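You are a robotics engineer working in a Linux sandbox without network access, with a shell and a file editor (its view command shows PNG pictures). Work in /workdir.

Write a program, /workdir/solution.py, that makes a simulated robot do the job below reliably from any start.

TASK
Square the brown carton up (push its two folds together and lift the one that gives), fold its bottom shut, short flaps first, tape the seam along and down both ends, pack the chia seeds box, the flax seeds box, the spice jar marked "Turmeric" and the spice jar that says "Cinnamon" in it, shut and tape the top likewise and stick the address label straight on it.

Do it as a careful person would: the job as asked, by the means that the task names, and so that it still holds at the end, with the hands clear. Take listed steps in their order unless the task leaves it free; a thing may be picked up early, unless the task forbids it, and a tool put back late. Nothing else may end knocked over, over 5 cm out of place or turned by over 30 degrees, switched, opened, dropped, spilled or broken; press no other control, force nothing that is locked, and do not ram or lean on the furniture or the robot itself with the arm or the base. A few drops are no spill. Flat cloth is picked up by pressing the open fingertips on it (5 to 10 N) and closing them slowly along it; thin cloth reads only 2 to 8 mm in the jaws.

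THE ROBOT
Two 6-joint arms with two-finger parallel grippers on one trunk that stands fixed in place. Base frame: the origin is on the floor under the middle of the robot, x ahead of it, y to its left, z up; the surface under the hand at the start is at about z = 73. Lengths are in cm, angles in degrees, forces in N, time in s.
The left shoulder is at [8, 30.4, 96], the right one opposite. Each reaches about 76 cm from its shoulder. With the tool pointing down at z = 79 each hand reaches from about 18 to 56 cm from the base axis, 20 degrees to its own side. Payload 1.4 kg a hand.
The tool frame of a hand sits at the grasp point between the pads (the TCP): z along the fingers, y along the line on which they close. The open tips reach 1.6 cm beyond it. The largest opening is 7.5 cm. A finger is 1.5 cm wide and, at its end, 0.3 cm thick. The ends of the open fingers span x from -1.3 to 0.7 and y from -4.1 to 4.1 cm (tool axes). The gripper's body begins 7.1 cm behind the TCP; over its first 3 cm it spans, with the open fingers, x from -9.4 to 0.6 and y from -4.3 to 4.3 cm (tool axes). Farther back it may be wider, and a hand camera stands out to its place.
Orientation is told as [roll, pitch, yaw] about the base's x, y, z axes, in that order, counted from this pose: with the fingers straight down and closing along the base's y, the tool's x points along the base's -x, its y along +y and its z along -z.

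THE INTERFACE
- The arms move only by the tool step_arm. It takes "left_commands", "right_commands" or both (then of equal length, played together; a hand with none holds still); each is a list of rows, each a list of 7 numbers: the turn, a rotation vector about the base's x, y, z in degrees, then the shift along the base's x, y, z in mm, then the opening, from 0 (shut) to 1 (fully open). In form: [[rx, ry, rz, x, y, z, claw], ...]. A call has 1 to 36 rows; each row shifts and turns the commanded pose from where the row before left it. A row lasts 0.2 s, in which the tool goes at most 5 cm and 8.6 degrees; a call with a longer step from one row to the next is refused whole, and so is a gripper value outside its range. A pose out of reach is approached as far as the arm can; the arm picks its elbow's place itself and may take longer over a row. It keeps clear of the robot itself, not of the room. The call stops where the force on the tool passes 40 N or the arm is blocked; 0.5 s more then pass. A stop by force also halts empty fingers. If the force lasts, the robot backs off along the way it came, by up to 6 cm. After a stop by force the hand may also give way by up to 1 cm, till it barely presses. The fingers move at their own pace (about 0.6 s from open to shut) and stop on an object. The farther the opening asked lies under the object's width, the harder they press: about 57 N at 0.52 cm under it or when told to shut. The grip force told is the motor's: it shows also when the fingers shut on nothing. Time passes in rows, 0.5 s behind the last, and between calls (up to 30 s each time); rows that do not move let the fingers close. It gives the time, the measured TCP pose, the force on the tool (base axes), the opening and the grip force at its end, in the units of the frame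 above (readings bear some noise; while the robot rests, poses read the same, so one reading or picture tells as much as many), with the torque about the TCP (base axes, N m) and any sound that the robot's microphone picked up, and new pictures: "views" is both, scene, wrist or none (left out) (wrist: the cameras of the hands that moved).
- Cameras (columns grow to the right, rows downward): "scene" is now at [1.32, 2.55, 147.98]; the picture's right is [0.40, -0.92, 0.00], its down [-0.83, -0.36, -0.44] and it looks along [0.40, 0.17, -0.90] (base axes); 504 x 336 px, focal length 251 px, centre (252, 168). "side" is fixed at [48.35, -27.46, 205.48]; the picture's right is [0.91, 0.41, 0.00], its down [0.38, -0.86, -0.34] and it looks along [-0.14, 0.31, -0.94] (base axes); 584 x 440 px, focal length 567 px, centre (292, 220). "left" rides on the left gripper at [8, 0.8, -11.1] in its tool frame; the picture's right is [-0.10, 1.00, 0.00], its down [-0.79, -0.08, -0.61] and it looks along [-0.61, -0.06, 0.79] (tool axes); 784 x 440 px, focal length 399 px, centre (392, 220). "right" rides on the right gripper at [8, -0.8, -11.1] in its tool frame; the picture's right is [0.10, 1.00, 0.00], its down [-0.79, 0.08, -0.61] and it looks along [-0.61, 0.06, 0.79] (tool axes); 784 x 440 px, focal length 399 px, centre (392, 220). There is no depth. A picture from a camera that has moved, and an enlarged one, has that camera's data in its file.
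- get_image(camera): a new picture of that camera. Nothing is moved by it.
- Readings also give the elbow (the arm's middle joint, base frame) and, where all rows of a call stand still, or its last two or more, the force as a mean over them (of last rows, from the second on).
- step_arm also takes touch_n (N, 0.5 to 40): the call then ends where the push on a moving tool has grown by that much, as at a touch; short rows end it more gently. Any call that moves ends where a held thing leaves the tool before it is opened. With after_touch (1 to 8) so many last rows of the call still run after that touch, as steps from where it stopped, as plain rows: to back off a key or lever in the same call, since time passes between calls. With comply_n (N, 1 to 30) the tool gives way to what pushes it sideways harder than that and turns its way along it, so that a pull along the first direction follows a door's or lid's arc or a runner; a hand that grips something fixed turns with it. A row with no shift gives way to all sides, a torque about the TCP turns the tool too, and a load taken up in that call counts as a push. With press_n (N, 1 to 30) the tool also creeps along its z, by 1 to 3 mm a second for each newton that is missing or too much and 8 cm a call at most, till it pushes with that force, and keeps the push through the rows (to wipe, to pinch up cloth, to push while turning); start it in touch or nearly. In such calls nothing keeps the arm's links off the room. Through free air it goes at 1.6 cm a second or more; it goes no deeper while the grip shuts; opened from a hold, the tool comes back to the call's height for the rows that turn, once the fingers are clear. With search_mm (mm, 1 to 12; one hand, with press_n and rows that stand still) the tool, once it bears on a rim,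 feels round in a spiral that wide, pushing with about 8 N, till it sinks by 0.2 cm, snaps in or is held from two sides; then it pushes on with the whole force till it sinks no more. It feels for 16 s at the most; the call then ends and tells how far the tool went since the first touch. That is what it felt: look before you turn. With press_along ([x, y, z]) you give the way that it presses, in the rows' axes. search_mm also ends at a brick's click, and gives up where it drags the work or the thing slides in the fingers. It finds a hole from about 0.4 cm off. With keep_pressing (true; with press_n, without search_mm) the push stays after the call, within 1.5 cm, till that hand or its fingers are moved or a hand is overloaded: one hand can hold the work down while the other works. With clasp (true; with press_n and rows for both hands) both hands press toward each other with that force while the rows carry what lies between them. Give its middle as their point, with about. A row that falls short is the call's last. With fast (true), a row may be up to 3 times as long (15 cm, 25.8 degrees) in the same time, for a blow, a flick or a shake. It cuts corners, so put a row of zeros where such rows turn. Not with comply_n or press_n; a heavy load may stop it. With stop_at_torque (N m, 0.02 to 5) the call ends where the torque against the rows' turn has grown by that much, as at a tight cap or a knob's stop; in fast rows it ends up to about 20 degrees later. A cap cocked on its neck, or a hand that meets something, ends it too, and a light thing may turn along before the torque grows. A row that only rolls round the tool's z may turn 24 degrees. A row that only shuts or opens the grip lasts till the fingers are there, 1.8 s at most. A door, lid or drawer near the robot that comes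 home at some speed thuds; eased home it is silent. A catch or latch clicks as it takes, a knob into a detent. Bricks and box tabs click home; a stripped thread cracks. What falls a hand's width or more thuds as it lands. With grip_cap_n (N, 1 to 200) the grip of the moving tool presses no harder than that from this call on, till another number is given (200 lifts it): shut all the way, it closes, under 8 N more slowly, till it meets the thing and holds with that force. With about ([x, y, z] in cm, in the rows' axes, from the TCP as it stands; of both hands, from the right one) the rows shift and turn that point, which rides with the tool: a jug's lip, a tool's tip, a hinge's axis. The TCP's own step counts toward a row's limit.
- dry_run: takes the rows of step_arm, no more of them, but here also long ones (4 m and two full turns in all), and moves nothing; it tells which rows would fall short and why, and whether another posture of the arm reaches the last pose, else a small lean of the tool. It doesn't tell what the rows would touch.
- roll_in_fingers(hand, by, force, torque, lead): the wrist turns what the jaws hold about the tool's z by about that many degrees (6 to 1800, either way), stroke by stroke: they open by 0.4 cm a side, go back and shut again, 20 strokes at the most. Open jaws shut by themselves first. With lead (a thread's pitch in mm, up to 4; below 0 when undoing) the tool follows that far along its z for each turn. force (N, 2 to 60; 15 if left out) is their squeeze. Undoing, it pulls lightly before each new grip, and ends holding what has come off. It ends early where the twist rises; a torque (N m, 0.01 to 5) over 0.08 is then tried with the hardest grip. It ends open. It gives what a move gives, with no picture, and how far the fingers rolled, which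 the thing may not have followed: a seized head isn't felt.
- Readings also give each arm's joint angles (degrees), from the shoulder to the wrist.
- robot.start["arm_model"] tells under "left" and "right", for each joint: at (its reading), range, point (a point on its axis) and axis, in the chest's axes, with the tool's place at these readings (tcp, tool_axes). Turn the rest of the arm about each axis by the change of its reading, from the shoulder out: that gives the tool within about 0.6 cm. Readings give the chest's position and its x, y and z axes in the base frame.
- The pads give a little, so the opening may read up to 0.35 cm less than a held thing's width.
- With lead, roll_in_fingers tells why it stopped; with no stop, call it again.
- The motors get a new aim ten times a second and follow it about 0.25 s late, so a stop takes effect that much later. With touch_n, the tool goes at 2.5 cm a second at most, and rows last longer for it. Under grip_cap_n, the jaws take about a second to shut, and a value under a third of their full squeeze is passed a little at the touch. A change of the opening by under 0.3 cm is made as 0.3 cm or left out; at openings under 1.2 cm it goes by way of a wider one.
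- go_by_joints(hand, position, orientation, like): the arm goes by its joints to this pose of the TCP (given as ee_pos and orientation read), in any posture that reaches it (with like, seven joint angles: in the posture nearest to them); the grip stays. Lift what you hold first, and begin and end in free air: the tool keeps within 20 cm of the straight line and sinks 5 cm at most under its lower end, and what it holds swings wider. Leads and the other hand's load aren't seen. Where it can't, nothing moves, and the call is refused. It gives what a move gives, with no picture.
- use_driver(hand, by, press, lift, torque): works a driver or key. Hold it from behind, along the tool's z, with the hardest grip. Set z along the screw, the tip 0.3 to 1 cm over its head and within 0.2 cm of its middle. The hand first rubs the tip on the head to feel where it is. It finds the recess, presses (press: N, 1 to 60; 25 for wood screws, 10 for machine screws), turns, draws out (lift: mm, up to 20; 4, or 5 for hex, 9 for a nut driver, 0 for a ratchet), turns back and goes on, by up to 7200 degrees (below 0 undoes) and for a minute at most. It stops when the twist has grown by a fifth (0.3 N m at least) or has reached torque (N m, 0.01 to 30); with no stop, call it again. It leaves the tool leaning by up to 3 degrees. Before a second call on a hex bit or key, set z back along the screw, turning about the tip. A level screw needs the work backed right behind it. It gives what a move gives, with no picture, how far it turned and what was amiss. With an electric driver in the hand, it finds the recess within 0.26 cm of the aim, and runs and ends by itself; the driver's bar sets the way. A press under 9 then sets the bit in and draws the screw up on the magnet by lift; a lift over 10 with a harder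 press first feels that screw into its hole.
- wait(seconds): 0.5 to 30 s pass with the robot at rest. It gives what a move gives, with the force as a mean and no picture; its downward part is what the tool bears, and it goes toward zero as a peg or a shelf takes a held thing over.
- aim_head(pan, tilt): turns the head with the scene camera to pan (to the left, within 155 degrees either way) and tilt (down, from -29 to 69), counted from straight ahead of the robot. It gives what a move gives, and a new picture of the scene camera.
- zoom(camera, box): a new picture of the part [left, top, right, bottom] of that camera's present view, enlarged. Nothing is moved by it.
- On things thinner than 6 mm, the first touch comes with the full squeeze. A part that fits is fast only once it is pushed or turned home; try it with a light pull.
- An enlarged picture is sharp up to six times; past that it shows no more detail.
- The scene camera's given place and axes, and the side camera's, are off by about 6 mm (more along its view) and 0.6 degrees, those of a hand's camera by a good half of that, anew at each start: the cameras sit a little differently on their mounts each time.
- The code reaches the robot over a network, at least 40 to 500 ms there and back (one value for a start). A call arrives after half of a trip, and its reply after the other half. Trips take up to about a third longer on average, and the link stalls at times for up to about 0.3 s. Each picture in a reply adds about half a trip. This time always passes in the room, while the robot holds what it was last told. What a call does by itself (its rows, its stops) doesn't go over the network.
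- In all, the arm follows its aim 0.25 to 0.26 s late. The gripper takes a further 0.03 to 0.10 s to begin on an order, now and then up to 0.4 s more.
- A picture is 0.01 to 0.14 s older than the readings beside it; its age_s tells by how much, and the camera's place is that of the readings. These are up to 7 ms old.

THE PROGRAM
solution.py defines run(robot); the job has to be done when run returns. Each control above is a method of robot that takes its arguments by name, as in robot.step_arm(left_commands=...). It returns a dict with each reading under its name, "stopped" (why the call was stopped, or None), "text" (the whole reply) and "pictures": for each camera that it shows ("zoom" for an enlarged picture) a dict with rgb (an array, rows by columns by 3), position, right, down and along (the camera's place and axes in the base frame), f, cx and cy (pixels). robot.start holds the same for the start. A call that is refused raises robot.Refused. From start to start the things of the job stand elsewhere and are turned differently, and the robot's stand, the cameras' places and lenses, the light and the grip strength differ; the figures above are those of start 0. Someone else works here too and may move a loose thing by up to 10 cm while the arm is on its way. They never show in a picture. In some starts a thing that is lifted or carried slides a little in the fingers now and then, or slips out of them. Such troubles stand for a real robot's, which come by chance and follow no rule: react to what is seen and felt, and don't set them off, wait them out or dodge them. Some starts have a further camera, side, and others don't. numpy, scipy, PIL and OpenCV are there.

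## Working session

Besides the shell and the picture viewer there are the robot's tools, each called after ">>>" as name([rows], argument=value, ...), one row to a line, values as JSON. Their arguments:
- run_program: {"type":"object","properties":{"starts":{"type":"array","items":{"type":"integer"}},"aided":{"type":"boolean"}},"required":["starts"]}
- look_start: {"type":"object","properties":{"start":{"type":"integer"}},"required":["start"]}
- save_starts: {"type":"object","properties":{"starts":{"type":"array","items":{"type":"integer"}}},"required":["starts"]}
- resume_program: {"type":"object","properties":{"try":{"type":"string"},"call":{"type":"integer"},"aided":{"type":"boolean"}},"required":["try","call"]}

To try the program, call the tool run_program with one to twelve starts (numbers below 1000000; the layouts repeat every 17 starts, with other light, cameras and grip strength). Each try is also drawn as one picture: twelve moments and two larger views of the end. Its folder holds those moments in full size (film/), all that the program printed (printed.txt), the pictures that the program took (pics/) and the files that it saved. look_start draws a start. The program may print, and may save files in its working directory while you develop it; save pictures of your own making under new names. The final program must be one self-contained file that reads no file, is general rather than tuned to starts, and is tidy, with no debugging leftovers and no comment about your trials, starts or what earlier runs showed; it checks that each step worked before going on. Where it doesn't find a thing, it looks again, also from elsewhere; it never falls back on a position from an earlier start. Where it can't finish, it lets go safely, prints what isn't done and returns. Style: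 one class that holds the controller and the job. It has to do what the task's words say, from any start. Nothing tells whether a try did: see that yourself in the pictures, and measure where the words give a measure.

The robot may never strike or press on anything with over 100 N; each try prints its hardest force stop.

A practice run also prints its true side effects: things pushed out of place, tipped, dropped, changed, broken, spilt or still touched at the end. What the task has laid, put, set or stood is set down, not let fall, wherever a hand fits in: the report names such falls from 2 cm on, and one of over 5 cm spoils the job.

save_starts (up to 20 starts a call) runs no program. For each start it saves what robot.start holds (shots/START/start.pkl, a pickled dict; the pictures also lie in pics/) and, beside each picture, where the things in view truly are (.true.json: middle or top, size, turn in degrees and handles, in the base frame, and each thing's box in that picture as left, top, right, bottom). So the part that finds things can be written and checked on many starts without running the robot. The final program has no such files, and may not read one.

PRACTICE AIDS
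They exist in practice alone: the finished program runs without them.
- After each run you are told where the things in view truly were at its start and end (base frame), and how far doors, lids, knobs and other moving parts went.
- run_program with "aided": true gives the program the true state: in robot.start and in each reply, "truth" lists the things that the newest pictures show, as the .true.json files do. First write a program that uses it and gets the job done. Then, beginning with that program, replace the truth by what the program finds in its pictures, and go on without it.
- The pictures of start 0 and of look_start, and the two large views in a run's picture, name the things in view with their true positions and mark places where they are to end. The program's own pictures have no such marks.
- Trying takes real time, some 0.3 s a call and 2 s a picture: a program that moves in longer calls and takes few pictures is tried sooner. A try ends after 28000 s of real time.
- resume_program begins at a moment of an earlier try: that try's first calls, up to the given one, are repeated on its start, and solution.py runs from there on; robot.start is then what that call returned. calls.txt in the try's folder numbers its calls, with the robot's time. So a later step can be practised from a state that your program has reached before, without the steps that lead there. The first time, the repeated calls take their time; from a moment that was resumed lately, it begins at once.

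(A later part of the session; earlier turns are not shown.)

```bash
cd /workdir && sed -n 20,36p src/f_survey.py; sed -n '/def find_things/,/def find_gun/p' src/f_survey.py | head -30; cat > /tmp/v.py <<'E'
from S import *
b=bot('142_start239',400); b.head_error=np.eye(4); name='cinnamon jar'
b.aim={h:(standing(20, 55 * SIDE[h], 60 * SIDE[h], 100) @ pose(DOWN),np.zeros(6)) for h in SIDE}
p=dict(mosaic('152_start273',range(487,493)),balls=(np.zeros((1,3)),np.zeros(1)),solids=[])
b.take_tone_of_wood(p); b.dropped[name]=THINGS[name][2]; b.things[name][:2]=(55,15)
b.look=lambda *a,**k:p
b.find_things([name],p); print(b.things[name],b.sizes[name],b.solids['card'][0][0][:3,3],yaw_of(b.solids['card'][0][0]),b.solids['card'][0][1])
im=draw(p,b.model_of(name,b.things[name]),b.things[name],crop=None)
sheet([draw(p,b.model_of(name,b.things[name]),b.things[name],crop=9)],1,3)
class Done(Exception): pass
mp=b.moving_plans
def m(*a): q=mp(*a); print(round(max(x['rating'] for x in q),2),end=' '); return q
b.moving_plans=m
def cg(*a): raise Done
b.carry_goods=cg; b.why=lambda *a,**k:None
v=b.things[name].copy()
for d in (0,1,-1):
    b.note_thing(name,v+(d,0,0))
    try: b.stand_goods_up(name)
    except (Done,Trouble) as e: print(repr(e))
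E
./py /tmp/v.py
```

```text
            values, quality = max((fit for fit in fits if side * (fit[0][1] + 18) > 0), key=lambda f: f[1], default=(0, 0))
            if quality < .25:
                raise Trouble('did not find the trays')
            self.solids['trays'] += tray_model(values)[1]
        off_trays = np.min([box_distance(points, tray) for tray in self.solids['trays']], 0) > 1
        bright = (paleness > .7) & (image[..., 0] > self.wood[0] - .1) & off_trays & (abs(points[..., 1] - 12) < 18)
        bright = cv2.morphologyEx((bright & (points[..., 0] > 50)).astype(np.uint8), cv2.MORPH_OPEN, np.ones((3, 3)))
        foot = points[bright.argmax(0), np.arange(bright.shape[1])][bright.any(0)]
        self.solids['card'] = []
        if len(foot) > 20:
            half = len(foot) // 2
            steps = foot[half:2 * half] - foot[:half]
            slope = np.median(steps[:, 0] / steps[:, 1])
            frame = standing(np.median(foot[:, 0] - slope * foot[:, 1]), 0, -math.degrees(math.atan(slope)))
            self.solids['card'] = [box(frame, (-.5, foot[0, 1] - 3, 0), (25, 50, 30))]

    def find_flat_carton(self, picture):
    def find_things(self, names, picture):
        for name in sorted(names, key=lambda name: name in self.dropped):
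            self.search(lambda view: self.find_thing(name, view), picture, self.solids['trays'][0][0][:3, 3])

    def look(self, points, scale=3):
        """A picture of the points from the head that knows what hides them."""
        balls = [self.balls(hand, self.hand_angles(hand), self.width(hand)) for hand in SIDE]
        return dict(self.photo(points, scale), balls=tuple(np.concatenate(part) for part in zip(*balls)))

    def clear_view(self, points):
        """Takes the arms out of the head's sight of the points."""
        for hand in SIDE:
            centres, radii = self.balls(hand)
            if hidden(self.head['position'], points, [], (centres, radii + 1.5)).any():
                self.park(hand)

    def for_carton(self, picture):
        """The picture with what else stands in it, its tape, and each pixel's likeness: 1 for card or tape, -1 for table.

        Card is paler than the wood or, where warm sunlight gives it the wood's hue, much lighter.
        """
        others = [solid for name in (*THINGS, 'tape gun') for solid in self.solids[name]]
        image = cv2.GaussianBlur(tones(picture['rgb']), (0, 0), 1)
        lightness, paleness = image[..., 0], self.paleness(image)
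        wooden = abs(paleness) < abs(paleness).min() + .1
        sunlit = np.maximum(lightness - np.median(lightness[wooden]) - .1, 0) * (abs(paleness) < .3)
        hue = np.maximum(paleness, np.minimum(paleness + .8 * sunlit, .4))
        likeness = np.interp(hue, (-.8, -.55, -.4, .07, .18, .62, .8), (1, 0, -1, -1, 1, 1, -.1))
        likeness *= np.interp(lightness - np.median(lightness), (-1, -.5), (0, 1))
        likeness = cv2.morphologyEx(likeness.astype(np.float32), cv2.MORPH_OPEN, np.ones((4, 4)))
   found cinnamon jar 0.25 [ 64.12  15.66 344.91] (7.4, 4.1, 4.1)
[ 64.12  15.66 344.91] (7.4, 4.1, 4.1) [77.94 22.75 88.  ] 11.309932474020217 [12.75 29.25 15.  ]
-0.36 -0.22 Trouble('found no way to stand the cinnamon jar up')
-0.58 0.02    stand up cinnamon jar left 0.02 [ 0.74  0.03 -0.67] [39.5 38.  73. ]
Done()
0.07    stand up cinnamon jar left 0.07 [ 0.68 -0.18 -0.71] [39.98 36.01 76.7 ]
Done()
```

View /workdir/view/a.png

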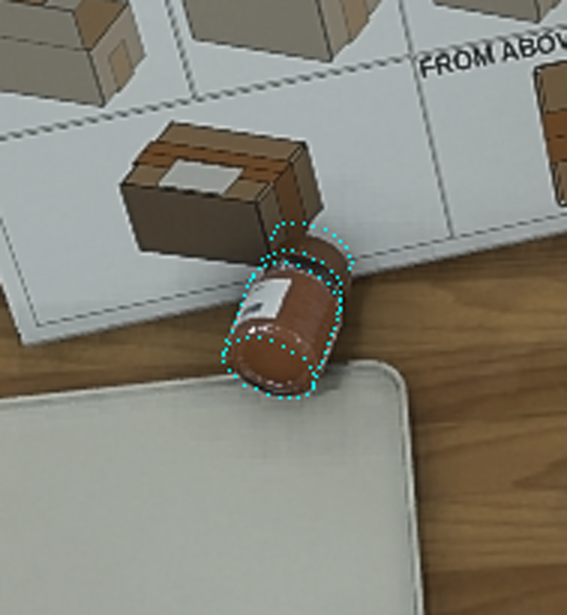

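```bash
cd /workdir && cat > /tmp/e.py <<'E'
from tools.ed import sub
sub('src/k_pack.py', """                grips = [turn(X, roll, size[2] / 2 * Z) @ goods_grip(size, lean, 0, side) for lean in range(-60, 61, 15)
                         for side in (1, -1) for roll in ((0, -18, 18) if name in JARS else (0,))]
""", """                rolls = [shift(.4 * Z) @ turn(X, roll, size[2] / 2 * Z) for roll in (-20, 20) if name in JARS]
                grips = [change @ goods_grip(size, lean, 0, side) for change in (np.eye(4), shift((-1.6, 0, .4)), *rolls)
                         for lean in range(-60, 61, 12) for side in (1, -1)]
""")
sub('src/j_tape.py', """    def hold_long_flaps(self, other):
""", """    def seam_offset(self, frame):
        \"\"\"The shift across the seam that the left hand, aimed at a pose over the carton, lacks by its own camera's view.\"\"\"
        across = self.carton['frame'][:3, 1]
        seen, quality = fit_best([self.hand_picture('left')], lambda v: outline(carton_solids(moved(self.carton, v))),
                                 np.outer([0, -1.2, 1.2], across), (.4, .4, .3), blurs=(.35, .18, .08))
        lag = apply(frame, TIP * Z) - self.fingertip('left')
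        self.note('seam', quality, seen @ self.carton['frame'][:3, :3], lag @ self.carton['frame'][:3, :3])
        return (seen * (quality > .2) + lag) @ across * across

    def hold_long_flaps(self, other):
""")
sub('src/j_tape.py', """        self.travel('left', way[0], FULL_OPENING, hold=0)
        self.move('left', way[1], step=1.2)
        for frame, angle, opening in zip(way[2:], angles, openings[2:]):
            self.move('left', pushing(frame, -16 * sin(angle) * Z), opening=opening)
""", """        self.travel('left', way[0], FULL_OPENING, hold=0)
        self.move('left', way[1], step=1.2)
        way = shift(self.seam_offset(way[1])) @ way
        self.move('left', way[1])
        for frame, angle, opening in zip(way[2:], angles, openings[2:]):
            self.move('left', pushing(frame, -16 * sin(angle) * Z), opening=opening)
            self.note('press', (self.fingertip('left') - apply(frame, TIP * Z)) @ self.carton['frame'][:3, :3])
""")
E
PYTHONPATH=. python3 /tmp/e.py; ./py /tmp/v.py | tail -6; cat > dev/hold.py <<'E'
def run(robot):
    import sys
    out = sys.stdout; sys.stdout = open('log.txt', 'w', buffering=1)
    b = Dev(robot); b.last = 4
    try:
        b.do_job()
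        so, hp = b.seam_offset, b.hand_picture
        for k, (error, fix) in enumerate([(0, 0), (0, 1), (1.5, 1), (-1.5, 1), (1.8, 0)]):
            print('CASE', error, fix)
            true = b.carton; b.carton = moved(true, error * true['frame'][:3, 1])
            b.seam_offset = lambda f: so(f) * fix
            def picture(h, tag='pre'):
                p = hp(h); keep(f'{tag}{k}', (p, true, error)); return p
            b.hand_picture = picture
            try: b.hold_long_flaps(())
            except Trouble as e: print('TROUBLE', e)
            picture('left', 'post')
            f = b.aim['left'][0]
            b.move('left', f, shift(2 * Z) @ f, opening=6); b.move('left', shift(9 * Z) @ f, opening=7.5)
            b.carton = true; b.check_carton(flaps=(5, 6, 5, 6))
    except Exception: traceback.print_exc(file=sys.stdout)
    sys.stdout = out
E
./build dev/hold.py
```

```text
-0.36 0.09    stand up cinnamon jar left 0.09 [ 0.72 -0.19 -0.67] [39.5 38.  73. ]
Done()
-0.58 0.14    stand up cinnamon jar left 0.14 [ 0.78  0.03 -0.63] [39.5 38.  73. ]
Done()
0.07    stand up cinnamon jar left 0.07 [ 0.68 -0.18 -0.71] [39.98 36.01 76.7 ]
Done()
```

>>> run_program(starts=[283,269,222,1056,276], aided=true)

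```text
start 283: the program ran to its end; ended at 751 s after 310 calls; force stops 0; side effects: none; picture: runs/154_start283/film.png
truly, at the start (base frame, cm): brown carton middle [41.4, -8.6, 73.2], turned -72.0 degrees; chia seeds box middle [46.1, 31.5, 77.2], turned -137.0 degrees; brown carton inside top [37.4, -9.9, 79.8], turned -72.0 degrees; flax seeds box middle [37.8, 24.7, 77.2], turned -146.0 degrees; spice jar middle [40.5, 37.9, 77.0], turned -131.0 degrees; spice jar middle [32.4, 31.3, 77.0], turned -149.0 degrees; address label middle [48.4, 20.4, 81.0], turned -141.0 degrees; lid middle [32.4, 31.3, 79.9], turned -149.0 degrees; lid middle [40.5, 37.9, 79.9], turned -131.0 degrees; brown carton left bottom flap middle [33.2, -8.5, 73.8], turned to 0.0 degrees (shut 90.0, open 0.0); brown carton front bottom flap middle [33.6, -11.0, 73.2], turned to 0.0 degrees (shut 90.0, open 0.0); parcel parts tray middle [44.6, 25.1, 73.4], turned -141.0 degrees; brown carton left wall middle [40.6, -6.2, 73.8], turned to 2.0 degrees (shut 90.0, open 0.0); label feeder middle [50.8, 17.4, 77.2], turned -141.0 degrees; brown carton left top flap middle [48.0, -3.8, 73.8], turned to 0.0 degrees (shut 90.0, open 0.0); brown carton back bottom flap middle [37.5, -23.4, 74.0], turned to 0.0 degrees (shut 90.0, open 0.0)
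truly, at the end (base frame, cm): brown carton middle [45.2, -26.9, 84.4], turned -48.0 degrees; chia seeds box middle [46.1, 31.5, 77.2], turned -137.0 degrees; brown carton inside top [50.2, -22.4, 88.6], turned -48.0 degrees; flax seeds box middle [37.8, 24.7, 77.2], turned -146.0 degrees; spice jar middle [40.5, 37.9, 77.0], turned -131.0 degrees; spice jar middle [32.4, 31.3, 77.0], turned -149.0 degrees; address label middle [48.4, 20.4, 81.0], turned -141.0 degrees; lid middle [40.5, 37.9, 79.9], turned -131.0 degrees; lid middle [32.4, 31.3, 79.9], turned -149.0 degrees; red tape gun middle [44.2, -45.7, 76.4], turned 2.0 degrees; parcel fittings tray middle [44.4, -46.3, 73.4], turned -88.0 degrees; brown carton front bottom flap middle [47.1, -25.2, 91.4], turned to 49.7 degrees (shut 90.0, open 0.0); brown carton front top flap middle [45.3, -26.8, 76.3], turned to 1.5 degrees (shut 90.0, open 0.0)
truly, parts that move: brown carton left bottom flap turns from 90 (shut) to 0 (open) degrees: 0 at the start, -0.2 to 108.3 on the way, 86.5 at the end; brown carton front bottom flap turns from 90 (shut) to 0 (open) degrees: 0 at the start, 0 to 90.4 on the way, 49.7 at the end; brown carton left wall turns from 90 (shut) to 0 (open) degrees: 2 at the start, 2 to 135 on the way, 89.8 at the end; brown carton left top flap turns from 90 (shut) to 0 (open) degrees: 0 at the start, 0 to 0 on the way, 0 at the end; brown carton back bottom flap turns from 90 (shut) to 0 (open) degrees: 0 at the start, -14.5 to 90.4 on the way, 42.2 at the end; brown carton front top flap turns from 90 (shut) to 0 (open) degrees: 0 at the start, 0 to 1.5 on the way, 1.5 at the end; brown carton back wall turns from 90 (shut) to 0 (open) degrees: 178 at the start, 45 to 178 on the way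, 90.2 at the end; brown carton back top flap turns from 90 (shut) to 0 (open) degrees: 0 at the start, -2.4 to 1.7 on the way, -0.8 at the end

start 269: the program ran to its end; ended at 870 s after 316 calls; force stops 0; side effects: none; picture: runs/154_start269/film.png
truly, at the start (base frame, cm): brown carton middle [39.9, -26.1, 73.2], turned -88.0 degrees; chia seeds box middle [42.0, 12.3, 77.2], turned -93.0 degrees; brown carton inside top [35.7, -26.2, 79.9], turned -88.0 degrees; flax seeds box middle [40.7, 1.6, 77.2], turned -102.0 degrees; spice jar middle [33.5, 13.1, 77.0], turned -87.0 degrees; spice jar middle [32.2, 2.7, 77.0], turned -105.0 degrees; address label middle [51.4, 5.8, 81.0], turned -97.0 degrees; brown carton left bottom flap middle [32.1, -23.8, 73.8], turned to 0.0 degrees (shut 90.0, open 0.0); brown carton front bottom flap middle [31.8, -26.3, 73.2], turned to -0.0 degrees (shut 90.0, open 0.0); brown carton left wall middle [39.8, -23.6, 73.8], turned to 2.0 degrees (shut 90.0, open 0.0); brown carton back bottom flap middle [32.2, -39.3, 74.0], turned to 0.0 degrees (shut 90.0, open 0.0); lid middle [33.5, 13.1, 79.9], turned -87.0 degrees; brown carton back wall middle [40.3, -39.1, 74.0], turned to 178.0 degrees (shut 90.0, open 0.0); brown carton left top flap middle [47.6, -23.3, 73.8], turned to 0.0 degrees (shut 90.0, open 0.0); brown carton front top flap middle [48.1, -25.8, 73.2], turned to -0.0 degrees (shut 90.0, open 0.0); lid middle [32.2, 2.7, 79.9], turned -105.0 degrees
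truly, at the end (base frame, cm): brown carton middle [41.9, -28.2, 84.4], turned -45.0 degrees; chia seeds box middle [42.0, 12.3, 77.2], turned -93.0 degrees; brown carton inside top [46.7, -23.5, 88.6], turned -45.0 degrees; flax seeds box middle [40.7, 1.6, 77.2], turned -102.0 degrees; spice jar middle [33.5, 13.1, 77.0], turned -87.0 degrees; spice jar middle [32.2, 2.7, 77.0], turned -105.0 degrees; address label middle [51.4, 5.8, 81.0], turned -97.0 degrees; red tape gun middle [43.1, -61.3, 76.4], turned 1.0 degrees; parcel fittings tray middle [43.2, -61.9, 73.4], turned -89.0 degrees; brown carton front bottom flap middle [43.8, -26.4, 91.3], turned to 50.4 degrees (shut 90.0, open 0.0); brown carton front top flap middle [42.0, -28.1, 76.3], turned to 1.3 degrees (shut 90.0, open 0.0); brown carton right bottom flap middle [50.9, -27.7, 89.1], turned to 86.0 degrees (shut 90.0, open 0.0); brown carton left bottom flap middle [42.6, -19.4, 89.0], turned to 87.0 degrees (shut 90.0, open 0.0); brown carton right wall middle [53.2, -30.1, 84.4], turned to 89.3 degrees (shut 90.0, open 0.0)
truly, parts that move: brown carton left bottom flap turns from 90 (shut) to 0 (open) degrees: 0 at the start, -0.1 to 110.6 on the way, 87 at the end; brown carton front bottom flap turns from 90 (shut) to 0 (open) degrees: -0 at the start, -1.6 to 90.4 on the way, 50.4 at the end; brown carton left wall turns from 90 (shut) to 0 (open) degrees: 2 at the start, 2 to 135 on the way, 89.3 at the end; brown carton back bottom flap turns from 90 (shut) to 0 (open) degrees: 0 at the start, -14.6 to 90.4 on the way, 40.3 at the end; brown carton back wall turns from 90 (shut) to 0 (open) degrees: 178 at the start, 45 to 178 on the way, 90.7 at the end; brown carton left top flap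 turns from 90 (shut) to 0 (open) degrees: 0 at the start, 0 to 0 on the way, 0 at the end; brown carton front top flap turns from 90 (shut) to 0 (open) degrees: -0 at the start, -0.2 to 1.6 on the way, 1.3 at the end; brown carton back top flap turns from 90 (shut) to 0 (open) degrees: 0 at the start, -2.5 to 1.6 on the way, -0.9 at the end

start 222: the program ran to its end; ended at 793 s after 322 calls; force stops 0; side effects: none; picture: runs/154_start222/film.png
truly, at the start (base frame, cm): brown carton middle [40.9, -8.2, 73.2], turned -102.0 degrees; chia seeds box middle [47.4, 16.7, 77.2], turned 97.0 degrees; brown carton inside top [36.8, -7.4, 79.8], turned -102.0 degrees; flax seeds box middle [46.8, 27.3, 77.2], turned 88.0 degrees; spice jar middle [55.9, 17.3, 77.0], turned 103.0 degrees; spice jar middle [55.3, 27.8, 77.0], turned 85.0 degrees; address label middle [37.0, 21.3, 81.0], turned 93.0 degrees; brown carton left bottom flap middle [33.8, -4.2, 73.8], turned to 0.0 degrees (shut 90.0, open 0.0); brown carton front bottom flap middle [32.9, -6.6, 73.2], turned to 0.0 degrees (shut 90.0, open 0.0); brown carton left wall middle [41.4, -5.8, 73.8], turned to 2.0 degrees (shut 90.0, open 0.0); brown carton back bottom flap middle [30.3, -19.3, 74.0], turned to 0.0 degrees (shut 90.0, open 0.0); brown carton back wall middle [38.3, -20.9, 74.0], turned to 178.0 degrees (shut 90.0, open 0.0); brown carton left top flap middle [49.0, -7.3, 73.8], turned to 0.0 degrees (shut 90.0, open 0.0); label feeder middle [33.2, 21.1, 77.2], turned 93.0 degrees; brown carton front top flap middle [48.9, -9.8, 73.2], turned to 0.0 degrees (shut 90.0, open 0.0); brown carton back top flap middle [46.3, -22.6, 74.0], turned to 0.0 degrees (shut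 90.0, open 0.0)
truly, at the end (base frame, cm): brown carton middle [41.9, -24.2, 84.4], turned -45.0 degrees; chia seeds box middle [47.4, 16.7, 77.2], turned 97.0 degrees; brown carton inside top [46.6, -19.4, 88.6], turned -45.0 degrees; flax seeds box middle [46.8, 27.3, 77.2], turned 88.0 degrees; spice jar middle [55.9, 17.3, 77.0], turned 103.0 degrees; spice jar middle [55.3, 27.8, 77.0], turned 85.0 degrees; address label middle [37.0, 21.3, 81.0], turned 93.0 degrees; red tape gun middle [44.1, -48.7, 76.4], turned 11.0 degrees; parcel fittings tray middle [44.3, -49.2, 73.4], turned -79.0 degrees; brown carton front bottom flap middle [43.6, -22.4, 91.5], turned to 46.9 degrees (shut 90.0, open 0.0); label feeder middle [33.2, 21.1, 77.2], turned 93.0 degrees; brown carton front top flap middle [41.9, -24.1, 76.3], turned to 1.5 degrees (shut 90.0, open 0.0)
truly, parts that move: brown carton left bottom flap turns from 90 (shut) to 0 (open) degrees: 0 at the start, 0 to 138.3 on the way, 87.4 at the end; brown carton front bottom flap turns from 90 (shut) to 0 (open) degrees: 0 at the start, -1.4 to 90.4 on the way, 46.9 at the end; brown carton left wall turns from 90 (shut) to 0 (open) degrees: 2 at the start, 2 to 91.6 on the way, 88.5 at the end; brown carton back bottom flap turns from 90 (shut) to 0 (open) degrees: 0 at the start, -12.3 to 90.4 on the way, 52.1 at the end; brown carton back wall turns from 90 (shut) to 0 (open) degrees: 178 at the start, 45 to 178 on the way, 91.5 at the end; brown carton left top flap turns from 90 (shut) to 0 (open) degrees: 0 at the start, 0 to 0 on the way, -0 at the end; brown carton front top flap turns from 90 (shut) to 0 (open) degrees: 0 at the start, 0 to 1.5 on the way, 1.5 at the end; brown carton back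 top flap turns from 90 (shut) to 0 (open) degrees: 0 at the start, -0.4 to 2 on the way, 0.5 at the end

start 1056: the program ran to its end; ended at 946 s after 341 calls; force stops 0; side effects: none; picture: runs/154_start1056/film.png
truly, at the start (base frame, cm): brown carton middle [40.4, -9.9, 73.2], turned -94.0 degrees; chia seeds box middle [32.5, 17.2, 77.2], turned 21.0 degrees; brown carton inside top [36.2, -9.7, 79.8], turned -94.0 degrees; flax seeds box middle [42.7, 20.4, 77.2], turned 12.0 degrees; spice jar middle [35.2, 9.1, 77.0], turned 27.0 degrees; spice jar middle [45.2, 12.2, 77.0], turned 9.0 degrees; address label middle [34.5, 28.4, 81.0], turned 17.0 degrees; brown carton left bottom flap middle [32.8, -6.9, 73.8], turned to 0.0 degrees (shut 90.0, open 0.0); brown carton front bottom flap middle [32.2, -9.4, 73.2], turned to 0.0 degrees (shut 90.0, open 0.0); brown carton left wall middle [40.5, -7.4, 73.8], turned to 2.0 degrees (shut 90.0, open 0.0); brown carton back bottom flap middle [31.4, -22.4, 74.0], turned to 0.0 degrees (shut 90.0, open 0.0); brown carton back wall middle [39.5, -22.9, 74.0], turned to 178.0 degrees (shut 90.0, open 0.0); lid middle [35.2, 9.1, 79.9], turned 27.0 degrees; brown carton left top flap middle [48.3, -7.9, 73.8], turned to 0.0 degrees (shut 90.0, open 0.0); brown carton front top flap middle [48.5, -10.5, 73.2], turned to 0.0 degrees (shut 90.0, open 0.0); label feeder middle [33.3, 32.0, 77.2], turned 17.0 degrees
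truly, at the end (base frame, cm): brown carton middle [44.5, -25.7, 84.4], turned -50.0 degrees; chia seeds box middle [32.5, 17.2, 77.2], turned 21.0 degrees; brown carton inside top [49.6, -21.4, 88.6], turned -50.0 degrees; flax seeds box middle [42.7, 20.4, 77.2], turned 12.0 degrees; spice jar middle [35.2, 9.1, 77.0], turned 27.0 degrees; spice jar middle [45.2, 12.2, 77.0], turned 9.0 degrees; address label middle [34.5, 28.4, 81.0], turned 17.0 degrees; red tape gun middle [37.8, -45.0, 76.4], turned -3.0 degrees; parcel fittings tray middle [37.9, -45.5, 73.4], turned -93.0 degrees; label feeder middle [33.3, 32.0, 77.2], turned 17.0 degrees; brown carton front bottom flap middle [46.5, -24.1, 91.3], turned to 50.9 degrees (shut 90.0, open 0.0); brown carton front top flap middle [44.6, -25.7, 76.3], turned to 1.4 degrees (shut 90.0, open 0.0); parcel parts tray middle [36.3, 22.6, 73.4], turned 17.0 degrees
truly, parts that move: brown carton left bottom flap turns from 90 (shut) to 0 (open) degrees: 0 at the start, 0 to 108.5 on the way, 87.1 at the end; brown carton front bottom flap turns from 90 (shut) to 0 (open) degrees: 0 at the start, -4.6 to 90.4 on the way, 50.9 at the end; brown carton left wall turns from 90 (shut) to 0 (open) degrees: 2 at the start, 2 to 89.7 on the way, 89.2 at the end; brown carton back bottom flap turns from 90 (shut) to 0 (open) degrees: 0 at the start, -12.9 to 90.4 on the way, 40.3 at the end; brown carton back wall turns from 90 (shut) to 0 (open) degrees: 178 at the start, 49.5 to 178 on the way, 90.8 at the end; brown carton left top flap turns from 90 (shut) to 0 (open) degrees: 0 at the start, 0 to 0 on the way, 0 at the end; brown carton front top flap turns from 90 (shut) to 0 (open) degrees: 0 at the start, 0 to 1.6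 on the way, 1.4 at the end; brown carton back top flap turns from 90 (shut) to 0 (open) degrees: 0 at the start, -4.3 to 2.1 on the way, -1 at the end

start 276: the program ran to its end; ended at 893 s after 328 calls; force stops 0; side effects: none; picture: runs/154_start276/film.png
truly, at the start (base frame, cm): brown carton middle [51.7, -6.3, 73.2], turned -82.0 degrees; chia seeds box middle [52.4, 25.7, 77.2], turned -93.0 degrees; brown carton inside top [47.5, -6.9, 79.8], turned -82.0 degrees; flax seeds box middle [51.0, 15.1, 77.2], turned -102.0 degrees; spice jar middle [44.0, 26.6, 77.0], turned -87.0 degrees; spice jar middle [42.6, 16.2, 77.0], turned -105.0 degrees; address label middle [61.7, 19.2, 81.0], turned -97.0 degrees; brown carton left bottom flap middle [43.7, -4.9, 73.8], turned to 0.0 degrees (shut 90.0, open 0.0); brown carton front bottom flap middle [43.7, -7.5, 73.2], turned to 0.0 degrees (shut 90.0, open 0.0); brown carton back bottom flap middle [45.5, -20.3, 74.0], turned to 0.0 degrees (shut 90.0, open 0.0); brown carton left wall middle [51.4, -3.8, 73.8], turned to 2.0 degrees (shut 90.0, open 0.0); brown carton back wall middle [53.5, -19.2, 74.0], turned to 178.0 degrees (shut 90.0, open 0.0); lid middle [42.6, 16.2, 79.9], turned -105.0 degrees; brown carton left top flap middle [59.0, -2.7, 73.8], turned to 0.0 degrees (shut 90.0, open 0.0); brown carton front top flap middle [59.8, -5.2, 73.2], turned to 0.0 degrees (shut 90.0, open 0.0); lid middle [44.0, 26.6, 79.9], turned -87.0 degrees
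truly, at the end (base frame, cm): brown carton middle [42.8, -26.1, 84.4], turned -45.0 degrees; chia seeds box middle [52.4, 25.7, 77.2], turned -93.0 degrees; brown carton inside top [47.5, -21.4, 88.6], turned -45.0 degrees; flax seeds box middle [51.0, 15.1, 77.2], turned -102.0 degrees; spice jar middle [44.0, 26.6, 77.0], turned -87.0 degrees; spice jar middle [42.6, 16.2, 77.0], turned -105.0 degrees; address label middle [61.7, 19.2, 81.0], turned -97.0 degrees; brown carton front bottom flap middle [44.7, -24.2, 91.2], turned to 52.4 degrees (shut 90.0, open 0.0); lid middle [44.0, 26.6, 79.9], turned -87.0 degrees; brown carton front top flap middle [42.9, -26.0, 76.3], turned to 1.6 degrees (shut 90.0, open 0.0); brown carton right bottom flap middle [51.9, -25.6, 89.0], turned to 87.3 degrees (shut 90.0, open 0.0); parcel fittings tray middle [54.4, -44.2, 73.4], turned -89.0 degrees; red tape gun middle [54.2, -43.6, 76.4], turned 1.0 degrees
truly, parts that move: brown carton left bottom flap turns from 90 (shut) to 0 (open) degrees: 0 at the start, -0.4 to 104.6 on the way, 88 at the end; brown carton front bottom flap turns from 90 (shut) to 0 (open) degrees: 0 at the start, -0.4 to 90.4 on the way, 52.4 at the end; brown carton back bottom flap turns from 90 (shut) to 0 (open) degrees: 0 at the start, -12.4 to 90.4 on the way, 41.2 at the end; brown carton left wall turns from 90 (shut) to 0 (open) degrees: 2 at the start, 2 to 91.8 on the way, 88.2 at the end; brown carton back wall turns from 90 (shut) to 0 (open) degrees: 178 at the start, 45 to 178 on the way, 91.8 at the end; brown carton left top flap turns from 90 (shut) to 0 (open) degrees: 0 at the start, 0 to 0 on the way, 0 at the end; brown carton front top flap turns from 90 (shut) to 0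 (open) degrees: 0 at the start, -0.4 to 1.6 on the way, 1.6 at the end; brown carton back top flap turns from 90 (shut) to 0 (open) degrees: 0 at the start, -0.9 to 2.3 on the way, -0.7 at the end
```

```bash
cd /workdir && for f in runs/154_*/log.txt; do echo $f; sed -n '/^CASE/,$p' $f | grep -E "^CASE|seam|press|TROUBLE|Error" | tr -s ' ' | tr '\n' ' ' | sed 's/CASE/\nCASE/g; s/press//g; s/\[ /[/g'; echo; done; cat > /tmp/v.py <<'E'
from S import *
ims=[]
for r in sorted(glob.glob('runs/154_*')):
    for t in ('pre1','post0','post1','post4'):
        try: ims.append(label(cv2.resize(fetch(f'{r}/{t}.pkl')[0]['rgb'],(392,220)),r[-4:]+t))
        except Exception: ims.append(np.zeros((220,392,3),np.uint8))
sheet(ims,4)
E
./py /tmp/v.py
```

```text
runs/154_start1056/log.txt

CASE 0 0  seam 0.47 [-0.27 0.04 0.29] [0. 0.28 -0.31]   [-1.87 -0.06 -2.15]   [-2.03 0.06 -2.49]   [-1.94 0.02 -1.48]   [-1.93 -0.11 -0.38] 
CASE 0 1  seam 0.54 [-0.15 0.07 0.26] [0.02 -0.03 0.29]   [-1.74 0.02 -2.4 ]   [-1.82 -0.25 -2.48]   [-1.9 -0.11 -1.55]   [-1.84 -0.18 -0.41] 
CASE 1.5 1  seam 0.44 [-0.03 -1.34 0.22] [0.16 0.12 0.24]   [-1.9 0.09 -2.66]   [-2.03 -0.02 -2.56]   [-1.96 -0.1 -1.54]   [-1.91 -0.19 -0.45] 
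CASE -1.5 1  seam 0.47 [0.08 1.69 0.23] [0.25 0.22 0.4 ]   [-2.06 0.04 -2.73]   [-2.19 -0.11 -2.46]   [-2.14 -0.26 -1.59]   [-2.06 -0.2 -0.43] 
CASE 1.8 0  seam 0.48 [-0.24 -1.86 0.2 ] [-0.2 0.04 -0.37]   [-2.16 0.84 -3.12]   [-2.22 1.48 -2.84] TROUBLE an arm was stopped: stopped in row 3 (left hand): the held thing left the tool; the commanded pose is now the measured one 
runs/154_start222/log.txt

CASE 0 0  seam 0.41 [-0.08 0.01 0.26] [-0.15 -0.24 0.23]   [-1.54 0.25 -2.13]   [-1.64 0.41 -2.47]   [-1.64 0.57 -1.51]   [-1.62 0.46 -0.44] 
CASE 0 1  seam 0.42 [-0.03 -0.06 0.18] [-0.26 -0.34 0.58]   [-1.64 0.38 -2.42]   [-1.81 0.17 -2.58]   [-1.74 0.3 -1.59]   [-1.68 0.23 -0.44] 
CASE 1.5 1  seam 0.43 [-0.21 -1.53 0.25] [-0.14 -0.25 0.48]   [-1.67 0.44 -2.61]   [-1.72 0.07 -2.53]   [-1.73 0.1 -1.54]   [-1.67 0.31 -0.48] 
CASE -1.5 1  seam 0.37 [0.08 1.42 0.1 ] [-0.25 -0.22 0.46]   [-1.43 0.12 -2.49]   [-1.5 0.1 -2.54]   [-1.52 0.07 -1.58]   [-1.51 0.1 -0.52] 
CASE 1.8 0  seam 0.44 [-0.18 -1.73 0.06] [-0.35 -0.13 -0.32]   [-1.83 0.89 -3.25]   [-3.79 1.05 -6.67]   [-3.84 1.02 -5.69]   [-3.74 1.07 -4.64] 
runs/154_start269/log.txt

CASE 0 0  seam 0.44 [0.14 0.06 0.23] [-0.13 -0.13 0.68]   [-1.57 0.17 -2.1 ]   [-1.71 0.19 -2.41]   [-1.62 0.21 -1.51]   [-1.66 0.18 -0.45] 
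CASE 0 1  seam 0.38 [0.4 0.25 0.13] [-0.07 -0.19 1.02]   [-1.71 0.14 -2.56]   [-1.79 0.08 -2.45]   [-1.73 -0.33 -1.5 ]   [-1.74 -0.08 -0.47] 
CASE 1.5 1  seam 0.42 [0.08 -1.35 0.24] [-0.17 -0.2 0.77]   [-1.51 0.26 -2.57]   [-1.63 -0.05 -2.52]   [-1.58 -0.18 -1.56]   [-1.5 -0.01 -0.46] 
CASE -1.5 1  seam 0.45 [-0.04 1.62 0.26] [-0.13 -0.26 0.67]   [-1.58 0.27 -2.6 ]   [-1.73 -0.11 -2.52]   [-1.67 0.02 -1.53]   [-1.56 -0.04 -0.46] 
CASE 1.8 0  seam 0.46 [-0.24 -1.68 0.27] [-0.08 -0.24 0.69]   [-1.22 0.5 -3.27]   [-1.52 0.75 -2.78]   [-1.51 1.22 -1.81] TROUBLE an arm was stopped: stopped in row 2 (left hand): the held thing left the tool; the commanded pose is now the measured one 
runs/154_start276/log.txt

CASE 0 0  seam 0.43 [0. 0. 0.33] [-0.47 -0.21 0.44]   [-1.19 0.21 -2.09]   [-1.44 0.42 -2.45]   [-1.4 0.37 -1.53]   [-1.41 0.3 -0.46] 
CASE 0 1  seam 0.48 [0.24 0.08 0.3 ] [-0.49 -0.12 0.42]   [-1.39 0.24 -2.49]   [-1.47 0.23 -2.44]   [-1.54 0.13 -1.57]   [-1.49 0.13 -0.46] 
CASE 1.5 1  seam 0.49 [0.22 -1.52 0.32] [-0.45 -0.26 0.42]   [-1.49 0.44 -2.67]   [-1.55 0.37 -2.45]   [-1.59 0.08 -1.59]   [-1.48 0.13 -0.45] 
CASE -1.5 1  seam 0.48 [0.26 1.55 0.32] [-0.4 -0.22 0.41]   [-1.2 0.06 -2.57]   [-1.33 -0.04 -2.47]   [-1.36 -0.03 -1.58]   [-1.36 -0.03 -0.5 ] 
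CASE 1.8 0  seam 0.48 [-0.01 -1.72 0.31] [-0.45 0.04 0.52]   [-1.53 0.13 -3.38]   [-1.63 0.52 -2.67] TROUBLE an arm was stopped: stopped in row 3 (left hand): the held thing left the tool; the commanded pose is now the measured one 
runs/154_start283/log.txt

CASE 0 0  seam 0.49 [-0.24 -0.17 0.27] [0.03 -0.36 0.32]   [-1.8 0.29 -2.27]   [-1.88 0.59 -2.47]   [-1.91 0.54 -1.61]   [-1.89 0.51 -0.51] 
CASE 0 1  seam 0.52 [-0.22 -0.14 0.21] [-0.03 -0.21 0.68]   [-1.73 0.32 -2.53]   [-1.87 0.46 -2.59]   [-1.85 0.41 -1.63]   [-1.76 0.37 -0.51] 
CASE 1.5 1  seam 0.49 [0.06 -1.62 0.31] [-0.18 -0.37 0.73]   [-1.55 0.48 -2.53]   [-1.67 0.58 -2.55]   [-1.72 0.37 -1.61]   [-1.65 0.38 -0.53] 
CASE -1.5 1  seam 0.45 [-0.17 1.34 0.28] [-0.16 -0.28 0.47]   [-1.49 0.34 -2.8 ]   [-1.65 0.4 -2.63]   [-1.59 0.25 -1.63]   [-1.62 0.25 -0.51] 
CASE 1.8 0  seam 0.48 [-0.47 -1.92 0.23] [-0.21 -0.48 -0.27]   [-2.28 0.64 -3.53]   [-1.73 1.05 -2.82] TROUBLE an arm was stopped: stopped in row 3 (left hand): the held thing left the tool; the commanded pose is now the measured one 
```

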